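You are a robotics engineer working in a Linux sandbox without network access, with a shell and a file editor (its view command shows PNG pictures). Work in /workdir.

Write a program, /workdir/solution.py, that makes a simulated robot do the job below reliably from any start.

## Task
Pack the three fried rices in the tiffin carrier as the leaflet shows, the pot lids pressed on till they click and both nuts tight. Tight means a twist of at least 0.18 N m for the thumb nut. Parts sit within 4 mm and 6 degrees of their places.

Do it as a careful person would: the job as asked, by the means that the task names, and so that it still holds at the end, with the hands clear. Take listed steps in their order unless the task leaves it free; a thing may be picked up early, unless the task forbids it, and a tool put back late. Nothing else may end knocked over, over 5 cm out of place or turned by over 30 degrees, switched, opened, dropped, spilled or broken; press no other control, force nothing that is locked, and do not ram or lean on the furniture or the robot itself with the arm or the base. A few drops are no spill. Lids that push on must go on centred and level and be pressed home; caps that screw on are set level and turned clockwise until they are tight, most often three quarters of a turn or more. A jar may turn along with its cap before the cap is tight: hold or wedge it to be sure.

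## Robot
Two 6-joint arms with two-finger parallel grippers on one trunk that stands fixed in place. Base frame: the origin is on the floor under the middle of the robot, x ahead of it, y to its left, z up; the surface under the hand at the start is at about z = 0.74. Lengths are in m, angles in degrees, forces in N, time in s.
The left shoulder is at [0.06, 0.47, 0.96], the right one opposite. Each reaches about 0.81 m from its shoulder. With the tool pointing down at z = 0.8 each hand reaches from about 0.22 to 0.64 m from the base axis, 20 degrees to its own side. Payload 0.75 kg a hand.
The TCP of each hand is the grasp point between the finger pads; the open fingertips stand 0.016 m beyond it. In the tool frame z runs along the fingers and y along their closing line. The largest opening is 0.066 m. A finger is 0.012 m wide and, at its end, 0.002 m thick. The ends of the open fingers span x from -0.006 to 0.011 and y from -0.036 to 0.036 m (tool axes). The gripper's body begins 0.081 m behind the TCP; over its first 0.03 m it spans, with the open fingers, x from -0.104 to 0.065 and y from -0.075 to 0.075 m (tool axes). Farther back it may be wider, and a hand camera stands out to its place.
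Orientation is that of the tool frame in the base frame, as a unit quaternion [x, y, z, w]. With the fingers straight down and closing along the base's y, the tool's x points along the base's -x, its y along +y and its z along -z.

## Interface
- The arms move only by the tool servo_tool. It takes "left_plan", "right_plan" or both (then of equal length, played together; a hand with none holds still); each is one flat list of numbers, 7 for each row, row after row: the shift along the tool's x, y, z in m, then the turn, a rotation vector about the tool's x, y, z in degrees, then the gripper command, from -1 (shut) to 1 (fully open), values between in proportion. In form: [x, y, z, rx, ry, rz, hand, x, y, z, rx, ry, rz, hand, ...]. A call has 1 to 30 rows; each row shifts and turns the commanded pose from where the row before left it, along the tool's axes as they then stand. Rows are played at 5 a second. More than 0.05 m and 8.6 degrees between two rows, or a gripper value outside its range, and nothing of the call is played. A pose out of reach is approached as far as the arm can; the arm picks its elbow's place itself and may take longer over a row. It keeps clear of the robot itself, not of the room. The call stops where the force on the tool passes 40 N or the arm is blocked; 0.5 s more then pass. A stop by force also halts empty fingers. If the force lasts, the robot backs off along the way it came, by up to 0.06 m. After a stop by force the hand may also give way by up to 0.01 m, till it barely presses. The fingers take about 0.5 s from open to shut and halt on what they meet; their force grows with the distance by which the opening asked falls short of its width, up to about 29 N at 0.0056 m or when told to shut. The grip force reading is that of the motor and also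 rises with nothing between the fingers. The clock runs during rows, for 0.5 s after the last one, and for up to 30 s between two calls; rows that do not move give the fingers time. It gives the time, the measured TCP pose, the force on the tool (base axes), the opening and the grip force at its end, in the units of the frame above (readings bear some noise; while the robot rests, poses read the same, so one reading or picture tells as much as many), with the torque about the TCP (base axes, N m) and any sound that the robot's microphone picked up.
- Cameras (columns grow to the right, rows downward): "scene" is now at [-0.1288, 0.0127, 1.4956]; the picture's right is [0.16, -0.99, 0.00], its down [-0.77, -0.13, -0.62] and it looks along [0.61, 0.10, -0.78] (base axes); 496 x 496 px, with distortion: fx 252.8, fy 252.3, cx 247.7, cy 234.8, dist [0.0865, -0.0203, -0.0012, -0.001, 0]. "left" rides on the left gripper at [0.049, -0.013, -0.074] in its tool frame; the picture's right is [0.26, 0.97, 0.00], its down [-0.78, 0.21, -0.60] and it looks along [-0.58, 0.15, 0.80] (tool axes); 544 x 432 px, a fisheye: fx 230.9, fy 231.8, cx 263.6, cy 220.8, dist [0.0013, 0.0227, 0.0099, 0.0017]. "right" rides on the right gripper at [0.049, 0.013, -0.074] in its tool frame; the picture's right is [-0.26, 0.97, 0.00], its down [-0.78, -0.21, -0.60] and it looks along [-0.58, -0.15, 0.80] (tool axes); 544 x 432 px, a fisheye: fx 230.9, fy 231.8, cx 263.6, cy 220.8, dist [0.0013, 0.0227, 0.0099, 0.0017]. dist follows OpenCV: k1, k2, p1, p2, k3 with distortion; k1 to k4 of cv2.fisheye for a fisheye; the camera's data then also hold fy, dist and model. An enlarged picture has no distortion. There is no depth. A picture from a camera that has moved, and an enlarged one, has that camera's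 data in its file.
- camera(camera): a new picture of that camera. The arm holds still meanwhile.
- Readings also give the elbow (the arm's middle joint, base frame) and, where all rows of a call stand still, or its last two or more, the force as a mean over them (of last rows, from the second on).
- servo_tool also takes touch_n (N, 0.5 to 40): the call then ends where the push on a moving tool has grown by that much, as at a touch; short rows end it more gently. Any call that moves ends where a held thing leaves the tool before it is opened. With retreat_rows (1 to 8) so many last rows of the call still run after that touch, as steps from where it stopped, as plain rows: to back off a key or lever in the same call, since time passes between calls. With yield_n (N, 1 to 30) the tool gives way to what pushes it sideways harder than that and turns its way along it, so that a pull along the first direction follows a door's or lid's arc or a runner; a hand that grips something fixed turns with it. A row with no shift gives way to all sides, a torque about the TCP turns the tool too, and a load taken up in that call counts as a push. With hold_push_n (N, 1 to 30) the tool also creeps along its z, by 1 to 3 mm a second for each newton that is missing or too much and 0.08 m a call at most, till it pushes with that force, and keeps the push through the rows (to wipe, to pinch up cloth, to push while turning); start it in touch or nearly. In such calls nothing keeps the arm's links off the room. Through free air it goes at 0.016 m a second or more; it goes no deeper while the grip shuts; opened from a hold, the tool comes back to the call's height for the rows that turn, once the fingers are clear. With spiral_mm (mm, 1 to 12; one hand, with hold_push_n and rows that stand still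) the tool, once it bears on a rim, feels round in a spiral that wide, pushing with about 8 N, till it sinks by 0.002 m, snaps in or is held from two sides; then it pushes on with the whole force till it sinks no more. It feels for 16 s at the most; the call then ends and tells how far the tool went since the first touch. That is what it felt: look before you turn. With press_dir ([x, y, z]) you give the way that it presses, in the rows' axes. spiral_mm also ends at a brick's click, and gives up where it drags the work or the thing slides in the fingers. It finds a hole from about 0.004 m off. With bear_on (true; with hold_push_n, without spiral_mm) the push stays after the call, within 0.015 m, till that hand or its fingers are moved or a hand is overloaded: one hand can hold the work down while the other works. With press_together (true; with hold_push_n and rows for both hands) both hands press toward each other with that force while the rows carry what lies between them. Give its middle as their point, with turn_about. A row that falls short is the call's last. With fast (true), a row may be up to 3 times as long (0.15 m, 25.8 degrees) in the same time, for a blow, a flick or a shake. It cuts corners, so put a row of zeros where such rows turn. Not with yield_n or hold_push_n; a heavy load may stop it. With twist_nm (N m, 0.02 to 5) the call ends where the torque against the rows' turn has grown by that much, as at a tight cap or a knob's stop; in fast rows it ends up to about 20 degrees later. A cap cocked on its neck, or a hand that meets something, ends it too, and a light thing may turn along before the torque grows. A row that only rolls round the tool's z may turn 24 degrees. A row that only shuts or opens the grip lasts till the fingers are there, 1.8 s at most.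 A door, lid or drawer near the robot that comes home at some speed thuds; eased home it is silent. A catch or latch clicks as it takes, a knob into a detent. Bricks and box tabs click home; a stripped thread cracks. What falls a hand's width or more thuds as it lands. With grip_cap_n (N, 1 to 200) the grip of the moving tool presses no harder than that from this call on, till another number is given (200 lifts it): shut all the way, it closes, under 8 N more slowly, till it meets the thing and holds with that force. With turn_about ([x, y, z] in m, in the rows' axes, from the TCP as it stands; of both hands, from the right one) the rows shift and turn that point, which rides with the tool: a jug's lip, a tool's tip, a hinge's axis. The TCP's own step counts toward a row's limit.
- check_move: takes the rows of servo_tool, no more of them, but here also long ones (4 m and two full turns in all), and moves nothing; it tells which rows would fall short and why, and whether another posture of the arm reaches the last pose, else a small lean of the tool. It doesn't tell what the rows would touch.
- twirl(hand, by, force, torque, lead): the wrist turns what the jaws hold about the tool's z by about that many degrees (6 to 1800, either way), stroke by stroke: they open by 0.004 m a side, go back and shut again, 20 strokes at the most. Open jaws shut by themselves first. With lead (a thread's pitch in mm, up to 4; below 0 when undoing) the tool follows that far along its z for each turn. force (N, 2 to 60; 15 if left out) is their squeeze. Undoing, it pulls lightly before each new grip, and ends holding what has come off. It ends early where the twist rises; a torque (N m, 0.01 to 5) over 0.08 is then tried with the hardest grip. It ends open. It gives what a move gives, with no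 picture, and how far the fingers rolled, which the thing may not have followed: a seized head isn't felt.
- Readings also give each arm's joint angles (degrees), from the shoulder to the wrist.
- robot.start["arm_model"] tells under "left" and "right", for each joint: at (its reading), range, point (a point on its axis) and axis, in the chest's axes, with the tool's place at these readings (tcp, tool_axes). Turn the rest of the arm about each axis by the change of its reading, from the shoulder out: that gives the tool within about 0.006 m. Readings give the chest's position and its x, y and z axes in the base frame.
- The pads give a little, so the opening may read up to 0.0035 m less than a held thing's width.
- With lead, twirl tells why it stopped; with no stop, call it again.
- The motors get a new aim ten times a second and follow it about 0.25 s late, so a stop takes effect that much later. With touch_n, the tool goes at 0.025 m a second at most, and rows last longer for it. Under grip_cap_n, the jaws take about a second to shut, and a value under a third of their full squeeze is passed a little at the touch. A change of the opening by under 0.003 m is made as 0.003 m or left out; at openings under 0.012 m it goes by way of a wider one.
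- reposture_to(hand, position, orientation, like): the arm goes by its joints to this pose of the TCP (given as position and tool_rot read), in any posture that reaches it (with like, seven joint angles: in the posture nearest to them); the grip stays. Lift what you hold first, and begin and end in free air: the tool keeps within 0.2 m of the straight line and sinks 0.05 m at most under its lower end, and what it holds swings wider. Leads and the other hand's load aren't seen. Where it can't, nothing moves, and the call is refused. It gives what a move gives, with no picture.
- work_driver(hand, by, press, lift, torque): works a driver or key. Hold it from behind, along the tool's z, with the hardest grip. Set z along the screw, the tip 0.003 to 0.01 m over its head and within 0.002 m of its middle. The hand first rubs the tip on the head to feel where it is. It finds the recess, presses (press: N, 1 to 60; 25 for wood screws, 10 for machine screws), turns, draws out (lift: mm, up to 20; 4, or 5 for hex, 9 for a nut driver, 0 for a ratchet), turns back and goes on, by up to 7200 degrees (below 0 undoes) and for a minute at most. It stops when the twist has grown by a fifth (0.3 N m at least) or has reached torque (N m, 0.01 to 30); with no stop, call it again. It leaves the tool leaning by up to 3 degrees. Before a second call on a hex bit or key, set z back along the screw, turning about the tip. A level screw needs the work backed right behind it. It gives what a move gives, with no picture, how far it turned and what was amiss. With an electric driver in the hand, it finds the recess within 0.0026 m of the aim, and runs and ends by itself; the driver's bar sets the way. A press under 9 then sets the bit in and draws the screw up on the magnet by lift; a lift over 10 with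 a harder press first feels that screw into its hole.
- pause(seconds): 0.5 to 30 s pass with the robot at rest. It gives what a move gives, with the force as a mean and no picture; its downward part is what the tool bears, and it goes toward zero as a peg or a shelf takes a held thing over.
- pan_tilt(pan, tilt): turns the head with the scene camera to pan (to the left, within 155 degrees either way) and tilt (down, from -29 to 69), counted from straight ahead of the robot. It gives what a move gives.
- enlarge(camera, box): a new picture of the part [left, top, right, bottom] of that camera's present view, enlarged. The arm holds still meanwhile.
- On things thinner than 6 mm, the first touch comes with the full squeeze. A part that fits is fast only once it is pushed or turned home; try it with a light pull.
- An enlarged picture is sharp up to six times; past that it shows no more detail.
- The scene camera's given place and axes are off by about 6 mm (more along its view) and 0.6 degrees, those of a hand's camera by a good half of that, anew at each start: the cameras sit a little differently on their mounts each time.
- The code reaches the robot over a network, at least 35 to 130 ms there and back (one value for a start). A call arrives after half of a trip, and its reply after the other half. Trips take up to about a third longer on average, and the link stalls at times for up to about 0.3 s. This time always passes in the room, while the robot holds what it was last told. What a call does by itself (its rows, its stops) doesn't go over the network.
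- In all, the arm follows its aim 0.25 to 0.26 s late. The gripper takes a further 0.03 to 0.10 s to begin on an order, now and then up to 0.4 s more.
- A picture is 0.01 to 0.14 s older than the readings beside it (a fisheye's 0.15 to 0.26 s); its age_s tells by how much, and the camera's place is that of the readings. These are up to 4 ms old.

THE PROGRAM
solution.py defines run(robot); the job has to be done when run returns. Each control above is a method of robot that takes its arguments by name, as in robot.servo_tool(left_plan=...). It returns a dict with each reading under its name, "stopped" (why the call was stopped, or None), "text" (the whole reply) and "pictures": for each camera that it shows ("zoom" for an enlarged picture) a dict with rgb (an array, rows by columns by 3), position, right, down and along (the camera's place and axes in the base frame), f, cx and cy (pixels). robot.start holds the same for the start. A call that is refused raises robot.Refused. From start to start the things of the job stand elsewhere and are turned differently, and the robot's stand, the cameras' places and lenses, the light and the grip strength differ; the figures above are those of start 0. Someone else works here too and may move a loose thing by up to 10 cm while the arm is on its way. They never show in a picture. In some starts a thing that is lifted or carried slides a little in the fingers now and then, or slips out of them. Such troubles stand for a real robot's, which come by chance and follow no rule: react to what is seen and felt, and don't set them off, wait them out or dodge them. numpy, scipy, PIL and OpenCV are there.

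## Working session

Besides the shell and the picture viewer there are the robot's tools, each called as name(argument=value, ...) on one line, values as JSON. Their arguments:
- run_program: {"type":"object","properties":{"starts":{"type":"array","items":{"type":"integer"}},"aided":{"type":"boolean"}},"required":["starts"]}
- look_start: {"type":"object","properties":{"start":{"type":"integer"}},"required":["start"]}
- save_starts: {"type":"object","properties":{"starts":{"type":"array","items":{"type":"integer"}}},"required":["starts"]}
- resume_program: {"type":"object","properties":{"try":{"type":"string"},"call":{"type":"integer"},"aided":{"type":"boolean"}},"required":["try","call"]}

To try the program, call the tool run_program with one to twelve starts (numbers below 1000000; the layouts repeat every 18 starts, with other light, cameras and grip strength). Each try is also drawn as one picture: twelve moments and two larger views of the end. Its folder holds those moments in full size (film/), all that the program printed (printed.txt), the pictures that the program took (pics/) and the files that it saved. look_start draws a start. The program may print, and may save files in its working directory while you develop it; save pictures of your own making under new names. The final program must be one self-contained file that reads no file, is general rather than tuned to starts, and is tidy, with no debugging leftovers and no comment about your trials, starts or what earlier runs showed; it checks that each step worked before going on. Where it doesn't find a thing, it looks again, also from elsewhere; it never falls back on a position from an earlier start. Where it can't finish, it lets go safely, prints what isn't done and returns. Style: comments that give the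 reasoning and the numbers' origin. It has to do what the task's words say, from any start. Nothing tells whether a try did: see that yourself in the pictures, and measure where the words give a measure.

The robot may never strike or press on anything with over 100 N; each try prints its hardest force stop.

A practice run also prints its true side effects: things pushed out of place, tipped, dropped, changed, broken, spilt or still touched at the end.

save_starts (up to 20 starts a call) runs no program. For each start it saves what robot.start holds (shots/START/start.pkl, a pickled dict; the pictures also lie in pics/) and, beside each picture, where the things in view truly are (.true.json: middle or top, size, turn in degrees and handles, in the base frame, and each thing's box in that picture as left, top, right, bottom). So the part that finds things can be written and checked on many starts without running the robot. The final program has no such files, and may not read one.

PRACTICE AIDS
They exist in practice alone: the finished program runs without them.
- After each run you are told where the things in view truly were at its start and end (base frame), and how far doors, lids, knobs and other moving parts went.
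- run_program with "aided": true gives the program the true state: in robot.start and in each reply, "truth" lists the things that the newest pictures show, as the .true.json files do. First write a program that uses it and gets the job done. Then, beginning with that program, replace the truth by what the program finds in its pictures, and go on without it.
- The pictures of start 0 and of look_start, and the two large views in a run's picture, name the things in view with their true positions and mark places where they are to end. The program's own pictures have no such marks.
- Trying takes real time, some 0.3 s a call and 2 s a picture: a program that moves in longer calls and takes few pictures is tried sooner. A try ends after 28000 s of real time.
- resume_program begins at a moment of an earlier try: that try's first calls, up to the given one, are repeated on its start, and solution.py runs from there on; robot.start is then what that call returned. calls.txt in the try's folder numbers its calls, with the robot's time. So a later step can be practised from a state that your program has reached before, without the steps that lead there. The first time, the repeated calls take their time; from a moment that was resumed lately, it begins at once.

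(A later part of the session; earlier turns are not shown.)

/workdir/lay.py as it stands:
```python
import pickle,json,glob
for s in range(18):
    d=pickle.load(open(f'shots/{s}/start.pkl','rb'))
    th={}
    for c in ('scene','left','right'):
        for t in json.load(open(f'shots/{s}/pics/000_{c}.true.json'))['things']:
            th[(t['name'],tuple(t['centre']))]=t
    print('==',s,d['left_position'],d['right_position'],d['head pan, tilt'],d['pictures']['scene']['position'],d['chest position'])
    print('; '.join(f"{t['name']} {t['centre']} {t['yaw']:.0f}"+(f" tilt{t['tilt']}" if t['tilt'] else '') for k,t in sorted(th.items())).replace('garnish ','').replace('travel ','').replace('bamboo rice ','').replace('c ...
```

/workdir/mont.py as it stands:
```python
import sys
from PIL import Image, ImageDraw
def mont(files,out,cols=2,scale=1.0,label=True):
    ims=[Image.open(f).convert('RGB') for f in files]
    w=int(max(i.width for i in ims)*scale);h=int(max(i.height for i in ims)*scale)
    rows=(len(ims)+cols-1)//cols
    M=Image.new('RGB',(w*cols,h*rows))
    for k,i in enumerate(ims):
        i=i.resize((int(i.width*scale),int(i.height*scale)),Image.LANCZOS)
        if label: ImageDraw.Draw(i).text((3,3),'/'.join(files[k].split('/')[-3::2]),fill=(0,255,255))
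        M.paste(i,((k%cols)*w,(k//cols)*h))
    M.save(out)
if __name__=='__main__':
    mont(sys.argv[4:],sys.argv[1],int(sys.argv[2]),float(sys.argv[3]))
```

```bash
cd /workdir; cat dev/env.py dev/util.py dev/kin.py dev/mk.sh; cat dev/e4.py
```

```text
import glob as _g
for _f in sorted(_g.glob('/workdir/src/*.py')): exec(compile(open(_f).read(),_f,'exec'))
exec(open('/workdir/dev/util.py').read())
import glob,json,pickle,time,sys,os
from PIL import Image
def load_pic(path):
    p=json.load(open(path[:-4]+'.json'));p['rgb']=np.array(Image.open(path).convert('RGB'));return p
def draw(view,things,blockers=(),scale=2,gap=3,gain=1.0,crop=None,col=(0,255,255)):
    f=Fit([view],things,[],blockers);f.pick(gap)
    im=cv2.resize(np.clip(view.rgb*float(gain),0,255).astype(np.uint8),None,fx=scale,fy=scale,interpolation=cv2.INTER_CUBIC)
    for v,o,uv,n,J in f.linearise():
        for u in ((uv+.5)*scale).astype(int):
            if 0<=u[1]<im.shape[0] and 0<=u[0]<im.shape[1]: im[u[1]-(scale>2):u[1]+1,u[0]-(scale>2):u[0]+1]=col
    if crop is not None:
        c=(np.array(crop)*scale).astype(int);im=im[max(c[1],0):c[3],max(c[0],0):c[2]]
    return im
def sheet(ims,out,cols=2):
    h=max(i.shape[0] for i in ims);w=max(i.shape[1] for i in ims);M=np.zeros((h*((len(ims)+cols-1)//cols),w*cols,3),np.uint8)
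    for k,i in enumerate(ims): M[k//cols*h:k//cols*h+i.shape[0],k%cols*w:k%cols*w+i.shape[1]]=i
    Image.fromarray(M).save(out)
np.set_printoptions(precision=4,suppress=True,linewidth=170)
KIND={'tier':'tier','pot':'pot','pot lid':'cap','carrier lid':'lid','carrier handle':'handle','thumb nut':'nut','chopstick':'stick','paddle':'paddle'}
def world(truth,tilted=False):
    th=[]
    for t in truth:
        k=KIND.get(t['name']) or KIND.get(t['name'].split()[-1])
        if k and (t['tilt']<3 or tilted):
            yaw=t['yaw']+90
            th.append(Thing(k,pose([*t['centre'][:2],.749],rot_z(rad(yaw))),colour=t['name'].split()[0] if k in('tier','pot') else None))
    lid=[t for t in th if t.kind=='lid'][0].p
    B=np.array([lid[0]+.1,lid[1]+.165,.749])
    return th+[Thing('board',pose(B)),Thing('frame',pose(B+[.04,0,0]))]
import numpy as np, pickle, time
from scipy.spatial.transform import Rotation as Rot
np.set_printoptions(precision=4,suppress=True,linewidth=170)
SIDE={'left':-1.,'right':1.}
SH={'left':np.array([.06,.47,.96]),'right':np.array([.06,-.47,.96])}
LU=np.hypot(.06,.3);AU=np.arctan2(.06,.3);LF=.3;LT=.1997
def Rx(a): c,s=np.cos(a),np.sin(a);return np.array([[1,0,0],[0,c,-s],[0,s,c]])
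def Ry(a): c,s=np.cos(a),np.sin(a);return np.array([[c,0,s],[0,1,0],[-s,0,c]])
def Rz(a): c,s=np.cos(a),np.sin(a);return np.array([[c,-s,0],[s,c,0],[0,0,1]])
def mk(R,p):
    T=np.eye(4);T[:3,:3]=R;T[:3,3]=p;return T
def inv(T): return mk(T[:3,:3].T,-T[:3,:3].T@T[:3,3])
def rv(R): return Rot.from_matrix(R).as_rotvec()
def ex(v): return Rot.from_rotvec(v).as_matrix()
def fk(h,q,full=False):
    s=SIDE[h];A=Rz(s*q[0]);e=SH[h]+A@Ry(q[1])@[.06,0,.3];B=A@Ry(q[1]+q[2]);w=e+B[:,2]*LF
    C=B@Rz(s*q[3]);D=C@Ry(q[4])@Rz(s*q[5]);T=mk(D,w+D[:,2]*LT)
    if full: return T,[SH[h],SH[h],e,w,w,w],[s*A[:,2],A[:,1],A[:,1],s*B[:,2],C[:,1],s*D[:,2]]
    return T
def jac(h,q):
    T,P,A=fk(h,q,True)
    return np.array([np.r_[np.cross(a,T[:3,3]-p),a] for p,a in zip(P,A)]).T
def ik(h,T):
    s=SIDE[h];w=T[:3,3]-T[:3,2]*LT-SH[h];d=np.linalg.norm(w)
    if d>LU+LF-1e-4: return None
    az=np.arctan2(w[1],w[0]);th=np.arctan2(np.hypot(w[0],w[1]),w[2])
    a=np.arccos((LU*LU+d*d-LF*LF)/(2*LU*d));b=np.arccos((LF*LF+d*d-LU*LU)/(2*LF*d))
    q2=th-a-AU;q3=th+b-q2
    M=(Rz(az)@Ry(q2+q3)).T@T[:3,:3]
    return np.array([s*az,q2,q3,s*np.arctan2(M[1,2],M[0,2]),np.arccos(np.clip(M[2,2],-1,1)),s*np.arctan2(M[2,1],-M[2,0])])
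def pose(r,h): return mk(Rot.from_quat(r[h+'_tool_rot']).as_matrix(),r[h+'_position'])
def readq(r,h):
    q=np.radians(np.array(r[h+'_joint angles'])[[0,1,3,4,5,6]]);q0=q.copy();T1=pose(r,h)
    T,P,A=fk(h,q,True);J=jac(h,q)
    Je=np.zeros((3,6));Je[:,0]=np.cross(A[0],P[2]-P[0]);Je[:,1]=np.cross(A[1],P[2]-P[0])
    M=np.vstack([J[:3]/1e-4,J[3:]/1e-3,Je/1e-4,np.eye(6)/8e-4])
    b=np.r_[(T1[:3,3]-T[:3,3])/1e-4,rv(T1[:3,:3]@T[:3,:3].T)/1e-3,(r[h+'_elbow']-P[2])/1e-4,np.zeros(6)]
    return q+np.linalg.lstsq(M,b,rcond=None)[0]
def tool(az,tilt,roll=0):
    """fingers lean by tilt toward azimuth az; roll about own axis (deg)"""
    return Rz(np.radians(az))@Ry(np.radians(180-tilt))@Rz(np.radians(roll))
class Arm:
    def __init__(s,robot,h):
        s.r=robot;s.h=h;s.last=robot.start;s.cmd=pose(s.last,h);s.g=1.
    def rows(s,Ts,g=None):
        out=[];c=s.cmd
        for T in Ts:
            D=inv(c)@T;out+=[*map(float,D[:3,3]),*map(float,np.degrees(rv(D[:3,:3]))),float(s.g if g is None else g)];c=T
        return out
    def play(s,Ts,g=None,**k):
        if g is not None:s.g=g
        for i in range(0,len(Ts),30):
            s.last=s.r.servo_tool(**{s.h+'_plan':s.rows(Ts[i:i+30])},**k);s.cmd=Ts[i:i+30][-1]
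            if s.last['stopped']:
                print('STOP',s.last['stopped']);break
        return s.last
    def line(s,A,B,step=.04,ang=8):
        v=rv(A[:3,:3].T@B[:3,:3]);n=int(max(1,np.ceil(np.linalg.norm(B[:3,3]-A[:3,3])/step),np.ceil(np.degrees(np.linalg.norm(v))/ang)))
        return [mk(A[:3,:3]@ex(v*t),A[:3,3]+t*(B[:3,3]-A[:3,3])) for t in np.arange(1,n+1)/n]
    def go(s,*Ts,g=None,step=.04,**k):
        P=[];c=s.cmd
        for T in Ts:P+=s.line(c,T,step);c=T
        return s.play(P,g,**k)
#!/bin/bash
cd /workdir
(sed 's/def pose(/def kpose(/; s/T1=pose(/T1=kpose(/; s/s.cmd=pose(/s.cmd=kpose(/' dev/kin.py; cat src/*.py dev/shapes_param.py $1) > solution.py
def run(robot):
    L=Arm(robot,'left');R=Arm(robot,'right');log=[];t0=time.time()
    W=world(robot.start['truth'],build(DIM));F=W[-1].p
    def rec(tag,r,**k):
        log.append((tag,L.cmd.copy(),R.cmd.copy(),r,k));return r
    rec('start',robot.start)
    x=robot.start['left_position'][0]
    mode=int(np.argmin(np.abs(x-np.array([.336,.2747,.2629,.3367]))+np.abs(robot.start['left_position'][2]-np.array([.9852,1.0674,1.082,1.0205]))))
    def both(a,b,g=None):
        if g is not None: L.g=R.g=g
        r=robot.servo_tool(left_plan=L.rows(a),right_plan=R.rows(b));L.cmd=a[-1];R.cmd=b[-1];L.last=R.last=r
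        if r['stopped'] or 'reach' in r['text']:print(r['text'][-200:])
        return r
    TL=mk(tool(-40,12),[.40,.25,.93]);TR=mk(tool(40,12),[.38,-.2,.93])
    for A,T in((L,TL),(R,TR)):
        U=A.cmd.copy();U[2,3]=max(U[2,3],1.02);A.go(U,shifted(T,[0,0,.08]),T)
    qL=ik('left',TL);qR=ik('right',TR)
    def step(ds,**k):
        r=both([fk('left',qL+rad(d)) for d in ds],[fk('right',qR+rad(d)) for d in ds])
        rec('move',r,ds=np.array(ds),**k);pics()
    def pics():
        for h in('left','right'): rec('pic',robot.camera(camera=h),read=L.last,h=h)
    for g in(1,.3,-.4,-1):
        both([L.cmd],[R.cmd],g)
        for h in('left','right'):
            rec('fing',robot.camera(camera=h),read=L.last,h=h)
            rec('fzoom',robot.enlarge(camera=h,box=[150,100,380,330]),read=L.last,h=h)
    both([L.cmd],[R.cmd],1)
    one=np.ones(6);rng=np.random.default_rng(mode)
    if mode==0:
        for v in np.r_[np.arange(0,2.6,.25),np.arange(2.25,-2.6,-.25),np.arange(-2.25,1.1,.25)]: step([one*v])
    elif mode==1:
        d=np.zeros(6)
        for i in range(44):
            d=d*.8+rng.standard_normal(6)*(1.2 if i%3==0 else .5);step([d])
    elif mode==2:
        for v in(4,-4,0):
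            step([one*v])
            for s in(1,3,8,20):
                L.last=rec('pause',robot.pause(seconds=s));pics()
        B=np.array([.6,1.2,.8,.6,.6,.6])
        for i in range(14):
            d=rng.standard_normal(6)*1.5
            step([d+B*a for a in(2,-2,1.7,-1.7,1.4,-1.4,1.1,-1.1,.8,-.8,.5,-.5,0)],kind='ring')
        for i in range(10):
            d=rng.standard_normal(6)*1.5
            step([d-3,d-3,d-2,d-1,d],kind='one')
    else:
        d=np.zeros(6)
        for j in range(6):
            for v in(2.5,1.5,1,.5,-2.5,-1,0):
                d=np.zeros(6);d[j]=v;step([d])
    pickle.dump(log,open('log.pkl','wb'))
    print('t',time.time()-t0)
```

View /workdir/start0/pics/000_scene.png

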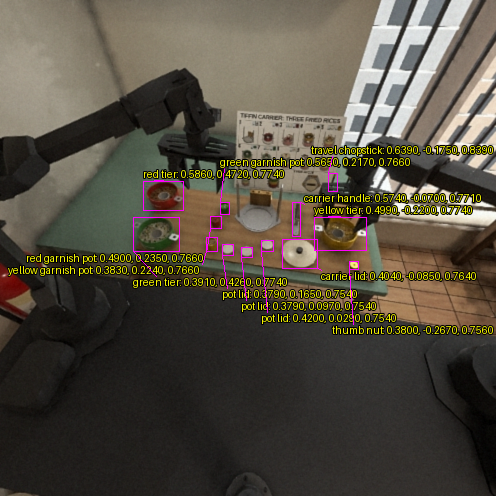

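```bash
cd /workdir; ls runs/004_start3 runs/004_start3/pics runs/005_start8/pics tmp | head -120; cat dev/g1.py dev/f4.py dev/e3.py; python - <<'E'
import json,glob
t=json.load(open(glob.glob('shots/0/pics/*scene.true.json')[0]))
print(type(t)); 
for x in (t if isinstance(t,list) else t['things'] if 'things' in t else t): print(x)
E
```

```text
runs/004_start3:
calls.txt
film
film.png
log.pkl
pics
printed.txt
solution.py

runs/004_start3/pics:
000_left.json
000_left.png
000_right.json
000_right.png
000_scene.json
000_scene.png
005_scene.json
005_scene.png
006_zoom.json
006_zoom.png
007_zoom.json
007_zoom.png
008_zoom.json
008_zoom.png
009_zoom.json
009_zoom.png
010_zoom.json
010_zoom.png
012_left.json
012_left.png
013_zoom.json
013_zoom.png
016_left.json
016_left.png
017_zoom.json
017_zoom.png
019_left.json
019_left.png
020_zoom.json
020_zoom.png
022_left.json
022_left.png
023_zoom.json
023_zoom.png
026_left.json
026_left.png
027_zoom.json
027_zoom.png
031_right.json
031_right.png
032_zoom.json
032_zoom.png
034_right.json
034_right.png
035_zoom.json
035_zoom.png
037_right.json
037_right.png
038_zoom.json
038_zoom.png
041_right.json
041_right.png
042_zoom.json
042_zoom.png
044_right.json
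044_right.png
045_zoom.json
045_zoom.png

runs/005_start8/pics:
000_left.json
000_left.png
000_right.json
000_right.png
000_scene.json
000_scene.png
005_scene.json
005_scene.png
006_zoom.json
006_zoom.png
007_zoom.json
007_zoom.png
008_zoom.json
008_zoom.png
010_left.json
010_left.png
013_left.json
013_left.png
015_left.json
015_left.png
017_left.json
017_left.png
020_left.json
020_left.png
022_left.json
022_left.png
024_left.json
024_left.png
027_left.json
027_left.png
029_left.json
029_left.png
031_left.json
031_left.png
034_left.json
034_left.png
036_left.json
036_left.png
039_left.json
039_left.png
041_left.json
041_left.png
043_left.json
043_left.png
046_left.json
046_left.png
049_left.json
049_left.png
052_left.json
052_left.png
exec(open('/workdir/dev/env.py').read());import kin
log=pickle.load(open('/workdir/runs/005_start3/log.pkl','rb'));W=world(log[0][3]['truth']);print(log[0][3]['truth'][0]);sc=[];ims=[];g=None
print([(t['name'],t.get('size')) for t in log[0][3]['truth']])
for e in log:
    tag,r,k=e[0],e[3],e[4]
    if tag=='pic':
        if g is None: f=Fit(sc,W,[Freedom(sc,sc[0].T[:3,3],spread(6,.6))]).search().refine();print(f.score)
        h=k['h'];g=Thing('hand',kin.pose(k['read'],h),gripper(66));v=View(r['pictures'][h]);g2=Thing('hand',g.T,gripper(66))
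        Fit([v],[g],[Freedom([v],v.T[:3,3],spread(3.5,.3))]).search().refine()
        f=Fit([v],W,[Freedom([v,g],g.p,spread(8,3.5))],[g]).search().refine()
    elif tag=='zoom' and k['cam']=='scene':
        z=View(r['pictures']['zoom'])
        if g is None: sc.append(z)
        elif len(ims)<9:
            z.T=sc[0].T;im=cv2.resize((255*(z.rgb/255.)**.6).astype(np.uint8),None,fx=1.15,fy=1.15)
            for lo,hi in g.shape.boxes:
                C=np.array(list(product(*zip(lo,hi))));U=((z.project(apply(g.T,C))+.5)*1.15).astype(int)
                for a in range(8):
                    for b in(1,2,4):
                        if not a&b: cv2.line(im,tuple(U[a]),tuple(U[a|b]),(0,255,255),1)
            for u in ((z.project(apply(g.T,g.shape.cloud[:46]))+.5)*1.15).astype(int):cv2.circle(im,tuple(u),1,(255,255,0),-1)
            ims.append(im)
sheet(ims,'/workdir/tmp/a.png',3)
exec(open('/workdir/dev/env.py').read());exec(open('/workdir/dev/bundle.py').read());import kin
D=dict(ax=.0077,ay=.0002,az=.016,bx=-.0005,by=.0002,bz=.015,b2x=-.0011,b2y=.0002,cx=-.0197,cy=.0062,o0x=.0095,o0y=.0019,o1x=.0168,o1y=.0177,h0x=.002,h0y=.002,h1x=-.014,h1y=.0064,k0x=.002,k0y=.002,k1x=.0075,k1y=.005)
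D.update(cx=-.022)
WS=[]
def build(d):
    d=type('D',(),d);S={}
    for w in WS:
        s=S[w]=Shape(.00049)
        for k in(-1,1):
            P=lambda x,y,z:[x,k*(w/2+y),z]
            s.line(P(d.ax,d.ay,d.az),P(d.bx,d.by,d.bz));s.line(P(d.b2x,d.b2y,.014),P(d.cx,d.cy,-.045));s.line(P(d.o0x,d.o0y,.016),P(d.o1x,d.o1y,-.02));s.line(P(d.h0x,d.h0y,-.004),P(d.h1x,d.h1y,-.045));s.line(P(d.k0x,d.k0y,-.004),P(d.k1x,d.k1y,-.032))
    return S
groups=[]
def add(pics,name):
    views=[];sets=[];things=[]
    for p,w,M in pics:
        v=View(p);v.T=M.copy();w=round(w,4);t=Thing('g',None,pose());t.kind=w
        if w not in WS:WS.append(w)
        views.append(v);things.append(t);sets.append(([v],[t],[]))
    groups.append(dict(things=things,sets=sets,views=views,M=M,name=name,freedoms=lambda:[Freedom(views,views[0].T[:3,3],spread(5,.35))]))
for st in(2,6,10,14):
    if st==10:continue
    log=pickle.load(open(f'/workdir/runs/006_start{st}/log.pkl','rb'))
    for h in('left','right'):
        M=inv(kin.pose(log[0][3],h))@View(log[0][3]['pictures'][h]).T
        add([(list(r['pictures'].values())[0],k['read'][h+'_width'],M) for tag,cl,cr,r,k in log if tag=='fzoom' and k['h']==h and k['read'][h+'_width']>.01],(st,h))
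for st in range(18):
    r=pickle.load(open(f'/workdir/shots/{st}/start.pkl','rb'))
    for h in('left','right'): add([(r['pictures'][h],r[h+'_width'],inv(kin.pose(r,h))@View(r['pictures'][h]).T)],(st,h))
S=build(D)
for G in groups:
    for t in G['things']:t.shape=S[t.kind]
    fr=G['freedoms']();G['fr']=fr;G['all']=Fit([],[],fr);best=None
    for x0 in((0,0,0),(-5,0,0),(5,0,0),(0,-5,0),(0,5,0),(0,0,-6),(0,0,6)):
        G['all'].move_to(np.zeros(6));f=Fit(G['views'][:1],G['things'][:1],fr);f.move_to(np.linalg.solve(fr[0].root,np.r_[x0,0,0,0]*1e-3));f.search(800).refine()
        if best is None or f.score-.003*f.x@f.x>best[0]:best=(f.score-.003*f.x@f.x,f.x,f.score)
    G['score']=best[2];G['all'].move_to(best[1])
    for v in G['views']:v._maps={}
print(np.round([G['score'] for G in groups],2))
use=[G for G in groups if G['score']>.4]
bundle(use,build,D,[k for k in D if k not in('ax','az')],rounds=(1,.7,.5,.4,.3,.3,.3,.2))
for h in('left','right'):
    E=np.array([twist_to(G['M'],G['views'][0].T) for G in use if G['name'][1]==h]);print(h,(E[:,:3].mean(0)*1e3).round(1),(E[:,:3].std(0)*1e3).round(1),deg(E[:,3:].mean(0)).round(2),deg(E[:,3:].std(0)).round(2))
for G in groups[:6]+groups[10:12]+groups[18:20]+groups[34:36]:print(G['name'],(G['M'][:3,3]*1e3).round(1),(G['views'][0].T[:3,3]*1e3).round(1),deg(twist_to(G['M'],G['views'][0].T)[3:]).round(2))
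sheet([draw(s[0][0],s[1],scale=1,gain=1.5) for G in groups[:2] for s in G['sets']],'/workdir/tmp/a.png',3)
sheet([draw(s[0][0],s[1],scale=2,gain=1.5,crop=(100,100,460,400)) for G in groups[10:12]+groups[18:20] for s in G['sets']],'/workdir/tmp/a.png',2)
print(np.round([twist_to(G['M'],G['views'][0].T)[2]*1e3 for G in groups]))
DIM.update(lugZ=.047,hX0=.073,hX1=.091,hoX=.082,slY=-.026,rY0=-.375,wZ=.033)
def run(robot):
    L=Arm(robot,'left');R=Arm(robot,'right');log=[];t0=time.time()
    S=build(DIM);W=world(robot.start['truth'],S);F=W[-1].p
    def rec(tag,r,**k): 
        log.append((tag,L.cmd.copy(),R.cmd.copy(),r,k));return r
    rec('start',robot.start)
    def up(A,z): T=A.cmd.copy();T[2,3]=max(z,T[2,3]);return T
    def park(A): A.go(up(A,1.05),mk(tool(0,0),[.25,-.55*SIDE[A.h],1.05]))
    park(L);park(R)
    rec('park',robot.pan_tilt(pan=3,tilt=45))
    sv=View(rec('scene',robot.camera(camera='scene'))['pictures']['scene'])
    def zoom(v,cam,c,half,tag='zoom'):
        c=np.array(c);u=v.project(c[None])[0];k=v.f[0]*half/norm(c-v.T[:3,3])
        b=[int(max(0,u[0]-k)),int(max(0,u[1]-k)),int(min(v.width,u[0]+k)),int(min(v.height,u[1]+k))]
        try: return rec(tag,robot.enlarge(camera=cam,box=b),cam=cam)
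        except robot.Refused as e: print(e)
    for dy in(-.3,0,.3):zoom(sv,'scene',F+[-.04,dy,0.03],.2)
    def look(A):
        r=rec('pic',robot.camera(camera=A.h),read=A.last,h=A.h);v=View(r['pictures'][A.h]);Tt=kpose(A.last,A.h);g=Thing('g',rough_gripper(),Tt)
        Fit([v],W,[Freedom([v,g],Tt[:3,3],spread(8,3))],[g]).search().refine();return v,g
    if abs(robot.start['left_position'][0]-.3152)<.002:
        for A,p,az,ti,zs in ((L,(.39,.15,.95),-40,35,[((.444,.106,.93),.02)]),(L,(.50,.04,.935),-40,20,[((.526,.03,.82),.05),((.444,.03,.75),.09)]),(L,(.28,.353,.85),-30,0,[((.264,.353,.79),.09)]),
            (L,(.44,.42,.81),-15,40,[((.531,.365,.78),.08)]),(L,(.32,.22,.81),-45,35,[((.354,.19,.77),.03),((.314,.12,.755),.03)]),
            (R,(.26,-.21,.80),55,40,[((.304,-.135,.76),.07)]),(R,(.42,-.15,.84),55,35,[((.493,-.1,.77),.09)]),(R,(.27,-.38,.79),30,35,[((.297,-.35,.755),.02)]),(R,(.47,-.33,.90),20,45,[((.539,-.3,.87),.08),((.539,-.3,.79),.06)])):
            T=mk(tool(az,ti),p);A.go(up(A,1.03),mk(T[:3,:3],[p[0],p[1],1.03]),T);v,g=look(A)
            for c,hf in zs: zoom(v,A.h,c,hf)
            zoom(sv,'scene',T[:3,3]-T[:3,2]*.06,.14)
            if p[0]==.32:park(L)
        # tier by the rim
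        T=mk(tool(0,0),(.399-.0,-.27-.059,.86));R.go(up(R,1.0),T,g=0.);v,g=look(R)
        e=twist_to(kpose(R.last,'right'),g.T);print('err',e)
        T2=mk(rot(-e[3:])@T[:3,:3],T[:3,3]-e[:3]+(R.cmd[:3,3]-kpose(R.last,'right')[:3,3]))
        R.go(T2);look(R);R.go(shifted(T2,[0,0,-.06]),step=.02);look(R);r=R.play([R.cmd]*3,g=-1);print(r['right_width'],r['right_finger_force'],r['right_contact_force']);look(R)
        r=R.go(shifted(T2,[0,0,0]),step=.015);r=rec('pause',robot.pause(seconds=1));print(r['text']);R.last=r;look(R);zoom(sv,'scene',(.399,-.29,.86),.14)
        r=R.go(shifted(T2,[0,0,-.062]),step=.015);look(R);R.play([R.cmd]*2,g=0);R.go(shifted(T2,[0,0,.1]))
        # push the rod
        T=mk(tool(55,35),(.444,-.075,.82));R.go(mk(T[:3,:3],(.42,-.11,1.0)),shifted(T,(-.025,-.01,0)),g=-1);v,g=look(R)
        e=twist_to(kpose(R.last,'right'),g.T);print('err',e)
        T=mk(T[:3,:3],np.array((.444,-.046,.815))-e[:3]-.035*heading(rad(55))+(R.cmd[:3,3]-kpose(R.last,'right')[:3,3]));R.go(T,g=-.8);look(R)
        r=R.go(shifted(T,.045*heading(rad(55))),step=.005);print(r['text']);look(R);zoom(sv,'scene',F+[0,0,.08],.14)
    else:
        rng=np.random.default_rng(int(robot.start['left_position'][0]*1e4))
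        for A in (L,R):
            s=-SIDE[A.h];n=0
            while n<16:
                p=[F[0]+rng.uniform(-.22,-.09),F[1]+s*rng.uniform(-.05,.38),rng.uniform(.9,1.02)]
                az=deg(np.arctan2(p[1]-SH[A.h][1],p[0]-.06))+rng.uniform(-50,50);ti=rng.uniform(0,45);T=mk(tool(az,ti,rng.uniform(-40,40)),p);q=ik(A.h,T)
                if q is None or deg(q[4])<22 or deg(q[2])<25 or abs(deg(q[3]))>80: continue
                n+=1;rec('go',A.go(T));rec('pic',robot.camera(camera=A.h),read=A.last,h=A.h)
            T=mk(tool(-s*40,20),[F[0]-.1,F[1]+s*.12,.95]);q=ik(A.h,T);A.go(T)
            for d in ([1,1,1,1,1,1],[-1,-1,-1,-1,-1,-1],[1,-1,1,-1,1,-1],[-1,1,-1,1,-1,1],[1,1,-1,-1,-1,1],[-1,-1,1,1,1,-1]):
                rec('back',A.play([fk(A.h,q+rad(np.array(d)*k)) for k in (1.5,3,3,1.5,0)]));rec('pic',robot.camera(camera=A.h),read=A.last,h=A.h,d=d)
            for g in (0,-.6,-1,1):
                A.play([A.cmd],g=g);rec('fing',robot.camera(camera=A.h),read=A.last,h=A.h)
            park(A)
    pickle.dump(log,open('log.pkl','wb'))
    print('t',time.time()-t0)
<class 'dict'>
{'name': 'red tier', 'centre': [0.586, 0.472, 0.774], 'size': [0.178, 0.12, 0.05], 'yaw': 73.0, 'tilt': 0, 'foot_top_z': [0.749, 0.799], 'box': [143, 181, 183, 210]}
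{'name': 'red garnish pot', 'centre': [0.49, 0.235, 0.766], 'size': [0.036, 0.036, 0.034], 'yaw': -166.0, 'tilt': 0, 'foot_top_z': [0.749, 0.783], 'box': [210, 216, 221, 228]}
{'name': 'yellow tier', 'centre': [0.499, -0.22, 0.774], 'size': [0.178, 0.12, 0.05], 'yaw': -90.0, 'tilt': 0, 'foot_top_z': [0.749, 0.799], 'box': [314, 217, 366, 250]}
{'name': 'yellow garnish pot', 'centre': [0.383, 0.224, 0.766], 'size': [0.036, 0.036, 0.034], 'yaw': 116.0, 'tilt': 0, 'foot_top_z': [0.749, 0.783], 'box': [206, 237, 217, 251]}
{'name': 'green tier', 'centre': [0.391, 0.426, 0.774], 'size': [0.178, 0.12, 0.05], 'yaw': 78.0, 'tilt': 0, 'foot_top_z': [0.749, 0.799], 'box': [133, 217, 179, 251]}
{'name': 'green garnish pot', 'centre': [0.565, 0.217, 0.766], 'size': [0.036, 0.036, 0.034], 'yaw': -128.0, 'tilt': 0, 'foot_top_z': [0.749, 0.783], 'box': [220, 202, 229, 214]}
{'name': 'carrier lid', 'centre': [0.404, -0.085, 0.764], 'size': [0.12, 0.12, 0.03], 'yaw': -90.0, 'tilt': 0, 'foot_top_z': [0.749, 0.779], 'box': [282, 239, 317, 268]}
{'name': 'carrier handle', 'centre': [0.574, -0.07, 0.771], 'size': [0.178, 0.022, 0.045], 'yaw': 0.0, 'tilt': 0, 'foot_top_z': [0.749, 0.794], 'box': [292, 202, 300, 236]}
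{'name': 'travel chopstick', 'centre': [0.639, -0.175, 0.839], 'size': [0.007, 0.007, 0.18], 'yaw': -90.0, 'tilt': 0, 'foot_top_z': [0.749, 0.929], 'box': [328, 173, 337, 191]}
{'name': 'travel chopstick', 'centre': [0.639, -0.225, 0.839], 'size': [0.007, 0.007, 0.18], 'yaw': -90.0, 'tilt': 0, 'foot_top_z': [0.749, 0.929]}
{'name': 'bamboo rice paddle', 'centre': [0.637, -0.275, 0.824], 'size': [0.034, 0.004, 0.151], 'yaw': -90.0, 'tilt': 1, 'foot_top_z': [0.749, 0.9]}
{'name': 'pot lid', 'centre': [0.379, 0.165, 0.754], 'size': [0.042, 0.042, 0.01], 'yaw': -90.0, 'tilt': 0, 'foot_top_z': [0.749, 0.759], 'box': [222, 244, 233, 255]}
{'name': 'pot lid', 'centre': [0.379, 0.097, 0.754], 'size': [0.042, 0.042, 0.01], 'yaw': -90.0, 'tilt': 0, 'foot_top_z': [0.749, 0.759], 'box': [241, 247, 252, 257]}
{'name': 'pot lid', 'centre': [0.42, 0.029, 0.754], 'size': [0.042, 0.042, 0.01], 'yaw': 111.0, 'tilt': 0, 'foot_top_z': [0.749, 0.759], 'box': [261, 240, 273, 251]}
{'name': 'thumb nut', 'centre': [0.38, -0.267, 0.756], 'size': [0.027, 0.027, 0.014], 'yaw': 1.0, 'tilt': 0, 'foot_top_z': [0.749, 0.763], 'box': [349, 261, 358, 269]}
{'name': 'thumb nut', 'centre': [0.683, -0.332, 0.749], 'size': [0.027, 0.027, 0.014], 'yaw': 151.0, 'tilt': 15, 'foot_top_z': [0.738, 0.76]}
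```

```bash
cd /workdir; python mont.py tmp/a.png 3 1.2 runs/005_start8/pics/00[678]_zoom.png runs/005_start11/pics/00[678]_zoom.png; python lay.py | head -60 | cut -c1-220; cat runs/005_start3/printed.txt | head -40
```

```text
== 0 [0.3014, 0.1866, 1.1117] [0.3214, -0.1489, 1.0166] [9.3, 51.5] [-0.1288  0.0127  1.4956] [0.0001, -0.0002, 0.9599]
paddle [0.637, -0.275, 0.824] -90 tilt1; handle [0.574, -0.07, 0.771] 0; lid [0.404, -0.085, 0.764] -90; green pot [0.565, 0.217, 0.766] -128; green tier [0.391, 0.426, 0.774] 78; pot lid [0.379, 0.097, 0.754] -90; pot l
== 1 [0.2776, 0.0839, 1.0674] [0.3713, -0.1918, 1.0195] [1.8, 60.1] [-0.1376  0.0022  1.4845] [-0.0001, 0.0, 0.9601]
paddle [0.537, -0.325, 0.824] -90 tilt1; handle [0.474, -0.12, 0.771] 0; lid [0.304, -0.135, 0.764] -90; green pot [0.475, 0.166, 0.766] -170; green tier [0.28, 0.343, 0.774] -132; pot lid [0.279, 0.047, 0.754] -90; pot 
== 2 [0.336, 0.1125, 0.9852] [0.3289, -0.1304, 0.9862] [6.8, 56.9] [-0.1343  0.0087  1.4883] [0.0002, -0.0, 0.9601]
paddle [0.587, -0.325, 0.824] -90 tilt1; handle [0.524, -0.12, 0.771] 0; lid [0.354, -0.135, 0.764] -90; green pot [0.39, 0.1, 0.766] 48; green tier [0.361, 0.356, 0.774] 9; pot lid [0.294, 0.02, 0.754] -93; pot lid [0.3
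== 3 [0.3152, 0.162, 1.0638] [0.3162, -0.16, 1.0893] [7.3, 49.4] [-0.1262  0.0104  1.4986] [0.0001, 0.0002, 0.96]
paddle [0.537, -0.325, 0.824] -90 tilt1; handle [0.493, -0.1, 0.771] 179; lid [0.304, -0.135, 0.764] -90; green pot [0.518, 0.176, 0.766] -112; green tier [0.264, 0.353, 0.774] 71; pot lid [0.279, -0.021, 0.754] -90; pot
== 4 [0.2629, 0.1228, 1.0723] [0.3393, -0.1013, 1.0313] [8.4, 62.7] [-0.1416  0.0096  1.4813] [-0.0002, -0.0001, 0.9602]
paddle [0.537, -0.275, 0.824] -90 tilt1; handle [0.474, -0.07, 0.771] 0; lid [0.304, -0.085, 0.764] -90; green pot [0.455, 0.261, 0.766] -176; green tier [0.274, 0.405, 0.774] -60; pot lid [0.248, 0.033, 0.754] -16; pot 
== 5 [0.337, 0.1085, 0.9851] [0.2708, -0.1039, 1.0613] [2.2, 43.9] [-0.1207  0.0033  1.5065] [-0.0001, 0.0001, 0.96]
paddle [0.587, -0.325, 0.824] -90 tilt1; handle [0.524, -0.12, 0.771] 0; lid [0.354, -0.135, 0.764] -90; green pot [0.411, 0.164, 0.766] -166; green tier [0.431, 0.331, 0.774] -77; pot lid [0.285, 0.046, 0.754] -4; pot l
== 6 [0.2747, 0.0939, 1.0674] [0.3639, -0.2064, 1.0186] [3.0, 51.8] [-0.1281  0.0042  1.4952] [0.0001, -0.0, 0.96]
paddle [0.587, -0.325, 0.824] -90 tilt1; handle [0.524, -0.12, 0.771] 0; lid [0.354, -0.135, 0.764] -90; green pot [0.491, 0.158, 0.766] 85; green tier [0.369, 0.33, 0.774] -90; pot lid [0.335, -0.247, 0.754] -60; pot li
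== 7 [0.323, 0.1442, 1.0221] [0.3185, -0.1548, 1.0289] [1.5, 52.1] [-0.1284  0.0021  1.4948] [-0.0, 0.0, 0.9601]
paddle [0.587, -0.325, 0.824] -90 tilt1; handle [0.524, -0.12, 0.771] 0; lid [0.354, -0.135, 0.764] -90; green pot [0.563, 0.163, 0.766] -5; green tier [0.369, 0.33, 0.774] -90; pot lid [0.281, -0.02, 0.753] 102 tilt26; 
== 8 [0.4473, 0.3017, 1.015] [0.3595, -0.6766, 1.0477] [11.8, 41.7] [-0.1206  0.018   1.5099] [-0.0, -0.0, 0.9599]
paddle [0.637, -0.225, 0.824] -90 tilt1; handle [0.574, -0.02, 0.771] 0; lid [0.404, -0.035, 0.764] -90; green pot [0.57, 0.26, 0.766] -20; green tier [0.418, 0.451, 0.774] -96; pot lid [0.35, 0.141, 0.754] 119; pot lid 
== 9 [0.3831, 0.1672, 0.9859] [0.3998, -0.208, 0.9857] [3.7, 50.5] [-0.1268  0.0052  1.497 ] [-0.0, 0.0, 0.96]
paddle [0.637, -0.325, 0.824] -90 tilt1; handle [0.574, -0.12, 0.771] 0; lid [0.404, -0.135, 0.764] -90; green pot [0.568, 0.157, 0.766] -3; green tier [0.408, 0.399, 0.774] 98; pot lid [0.327, 0.125, 0.752] 92 tilt20; p
== 10 [0.2629, 0.1234, 1.082] [0.2661, -0.1148, 1.0774] [7.2, 55.9] [-0.1331  0.0094  1.4897] [-0.0, 0.0001, 0.9599]
paddle [0.587, -0.325, 0.824] -90 tilt1; handle [0.524, -0.12, 0.771] 0; lid [0.354, -0.135, 0.764] -90; green pot [0.459, 0.19, 0.766] 108; green tier [0.36, 0.386, 0.774] 167; pot lid [0.329, -0.021, 0.754] -90; pot li
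== 11 [0.3824, 0.1681, 0.9854] [0.3761, -0.1814, 0.9854] [9.3, 46.3] [-0.1238  0.0137  1.503 ] [0.0001, 0.0001, 0.96]
paddle [0.637, -0.275, 0.824] -90 tilt1; handle [0.574, -0.07, 0.771] 0; lid [0.404, -0.085, 0.764] -90; green pot [0.555, 0.23, 0.766] -144; green tier [0.412, 0.415, 0.774] -116; pot lid [0.34, 0.035, 0.754] -74; pot l
== 12 [0.3186, 0.1552, 1.0413] [0.333, -0.1194, 0.9858] [10.1, 59.9] [-0.1383  0.0122  1.4846] [-0.0001, 0.0002, 0.9601]
paddle [0.537, -0.275, 0.824] -90 tilt1; handle [0.491, -0.201, 0.771] 88; lid [0.304, -0.085, 0.764] -90; green pot [0.511, 0.252, 0.766] -101; green tier [0.301, 0.403, 0.774] 65; pot lid [0.23, 0.032, 0.753] -85 tilt2
== 13 [0.3671, 0.265, 1.0132] [0.3409, -0.0953, 0.985] [9.2, 43.2] [-0.1211  0.0138  1.5076] [-0.0, -0.0001, 0.96]
paddle [0.587, -0.275, 0.824] -90 tilt1; handle [0.524, -0.07, 0.771] 0; lid [0.354, -0.085, 0.764] -90; green pot [0.553, 0.217, 0.766] 146; green tier [0.346, 0.457, 0.774] 121; pot lid [0.315, 0.18, 0.754] -52; pot li
== 14 [0.3367, 0.1113, 1.0205] [0.261, -0.1262, 1.0906] [6.5, 47.9] [-0.1247  0.0094  1.5007] [-0.0, 0.0, 0.96]
paddle [0.587, -0.325, 0.824] -90 tilt1; handle [0.538, -0.121, 0.771] 169; lid [0.354, -0.135, 0.764] -90; green pot [0.536, 0.207, 0.766] 0; green tier [0.34, 0.397, 0.774] 130; pot lid [0.297, 0.153, 0.754] 59; pot li
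== 15 [0.3493, 0.2309, 1.0681] [0.28, -0.0768, 1.0507] [17.3, 58.2] [-0.1385  0.0214  1.4867] [-0.0001, -0.0001, 0.9601]
paddle [0.587, -0.225, 0.824] -90 tilt1; handle [0.524, -0.02, 0.771] 0; lid [0.354, -0.035, 0.764] -90; green pot [0.479, 0.29, 0.766] -90; green tier [0.345, 0.495, 0.774] 80; pot lid [0.288, 0.213, 0.754] -11; pot lid
== 16 [0.3189, 0.1539, 1.0162] [0.2771, -0.0853, 1.0597] [6.4, 56.0] [-0.1332  0.0083  1.4895] [0.0001, -0.0002, 0.9597]
paddle [0.587, -0.325, 0.824] -90 tilt1; handle [0.524, -0.12, 0.771] 0; lid [0.354, -0.135, 0.764] -90; green pot [0.44, 0.202, 0.766] 142; green tier [0.371, 0.411, 0.774] 94; pot lid [0.279, 0.19, 0.753] 141 tilt22; p
== 17 [0.3263, 0.1395, 1.0571] [0.3158, -0.1612, 1.1075] [6.7, 52.7] [-0.1296  0.009   1.4939] [0.0, 0.0, 0.9601]
paddle [0.537, -0.325, 0.824] -90 tilt1; handle [0.474, -0.12, 0.771] 0; lid [0.304, -0.135, 0.764] -90; green pot [0.476, 0.162, 0.766] -87; green tier [0.299, 0.382, 0.774] 25; pot lid [0.268, 0.068, 0.754] 101; pot li
err [-0.0082 -0.0014  0.0091  0.0269 -0.0136 -0.0598]
0.0 22.3 [-15.2, -5.2, 33.8]
time: 61.0
left_position: [0.2468, 0.55, 1.0919]
left_tool_rot: [-0.002, 1.0, -0.008, 0.005]
left_contact_force: [-0.9, -0.2, 0.2]
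left_mean force: [-1.06, -0.82, -0.4]
left_wrist_torque: [-0.01, -0.02, 0.02]
left_width: 0.0661
left_finger_force: 0.1
left_joint angles: [-24.2, -29.2, 0.0, 111.4, 1.1, 97.7, -23.9]
left_elbow: [-0.0259, 0.431, 1.2512]
right_position: [0.4949, -0.2725, 0.8276]
right_tool_rot: [-0.246, 0.969, 0.017, 0.015]
right_contact_force: [3.7, 2.2, -3.9]
right_mean force: [3.41, 1.72, -3.44]
right_wrist_torque: [0.02, -0.2, 0.05]
right_width: 0.0
right_finger_force: 21.2
right_joint angles: [23.7, 32.8, 0.0, 87.8, 2.0, 57.5, -6.0]
right_elbow: [0.255, -0.384, 1.1801]
chest position: [-0.0, -0.0001, 0.9602]
chest axes: [[1.0, 0.0, 0.0], [0.0, 1.0, 0.0], [0.0, 0.0, 1.0]]
head pan, tilt: [2.9, 44.9]
err [-0.003  -0.0072  0.0081  0.0349  0.0335 -0.054 ]
STOP stopped in row 7 (right hand): the arm was blocked (hand on something outside); the commanded pose is now the measured one
time: 74.8
left_position: [0.2468, 0.5502, 1.0917]
left_tool_rot: [-0.002, 1.0, -0.008, 0.004]
left_contact_force: [-1.3, -0.2, 0.1]
left_wrist_torque: [-0.02, -0.04, -0.02]
left_width: 0.0661
left_finger_force: 0.1
left_joint angles: [-24.2, -29.2, 0.0, 111.4, 1.1, 97.7, -23.9]
left_elbow: [-0.0259, 0.431, 1.2512]
right_position: [0.5202, 0.0463, 0.8585]
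right_tool_rot: [-0.597, 0.71, 0.206, 0.312]
right_contact_force: [-6.3, -5.4, -0.1]
right_wrist_torque: [0.12, -0.1, -0.15]
right_width: 0.0059
```

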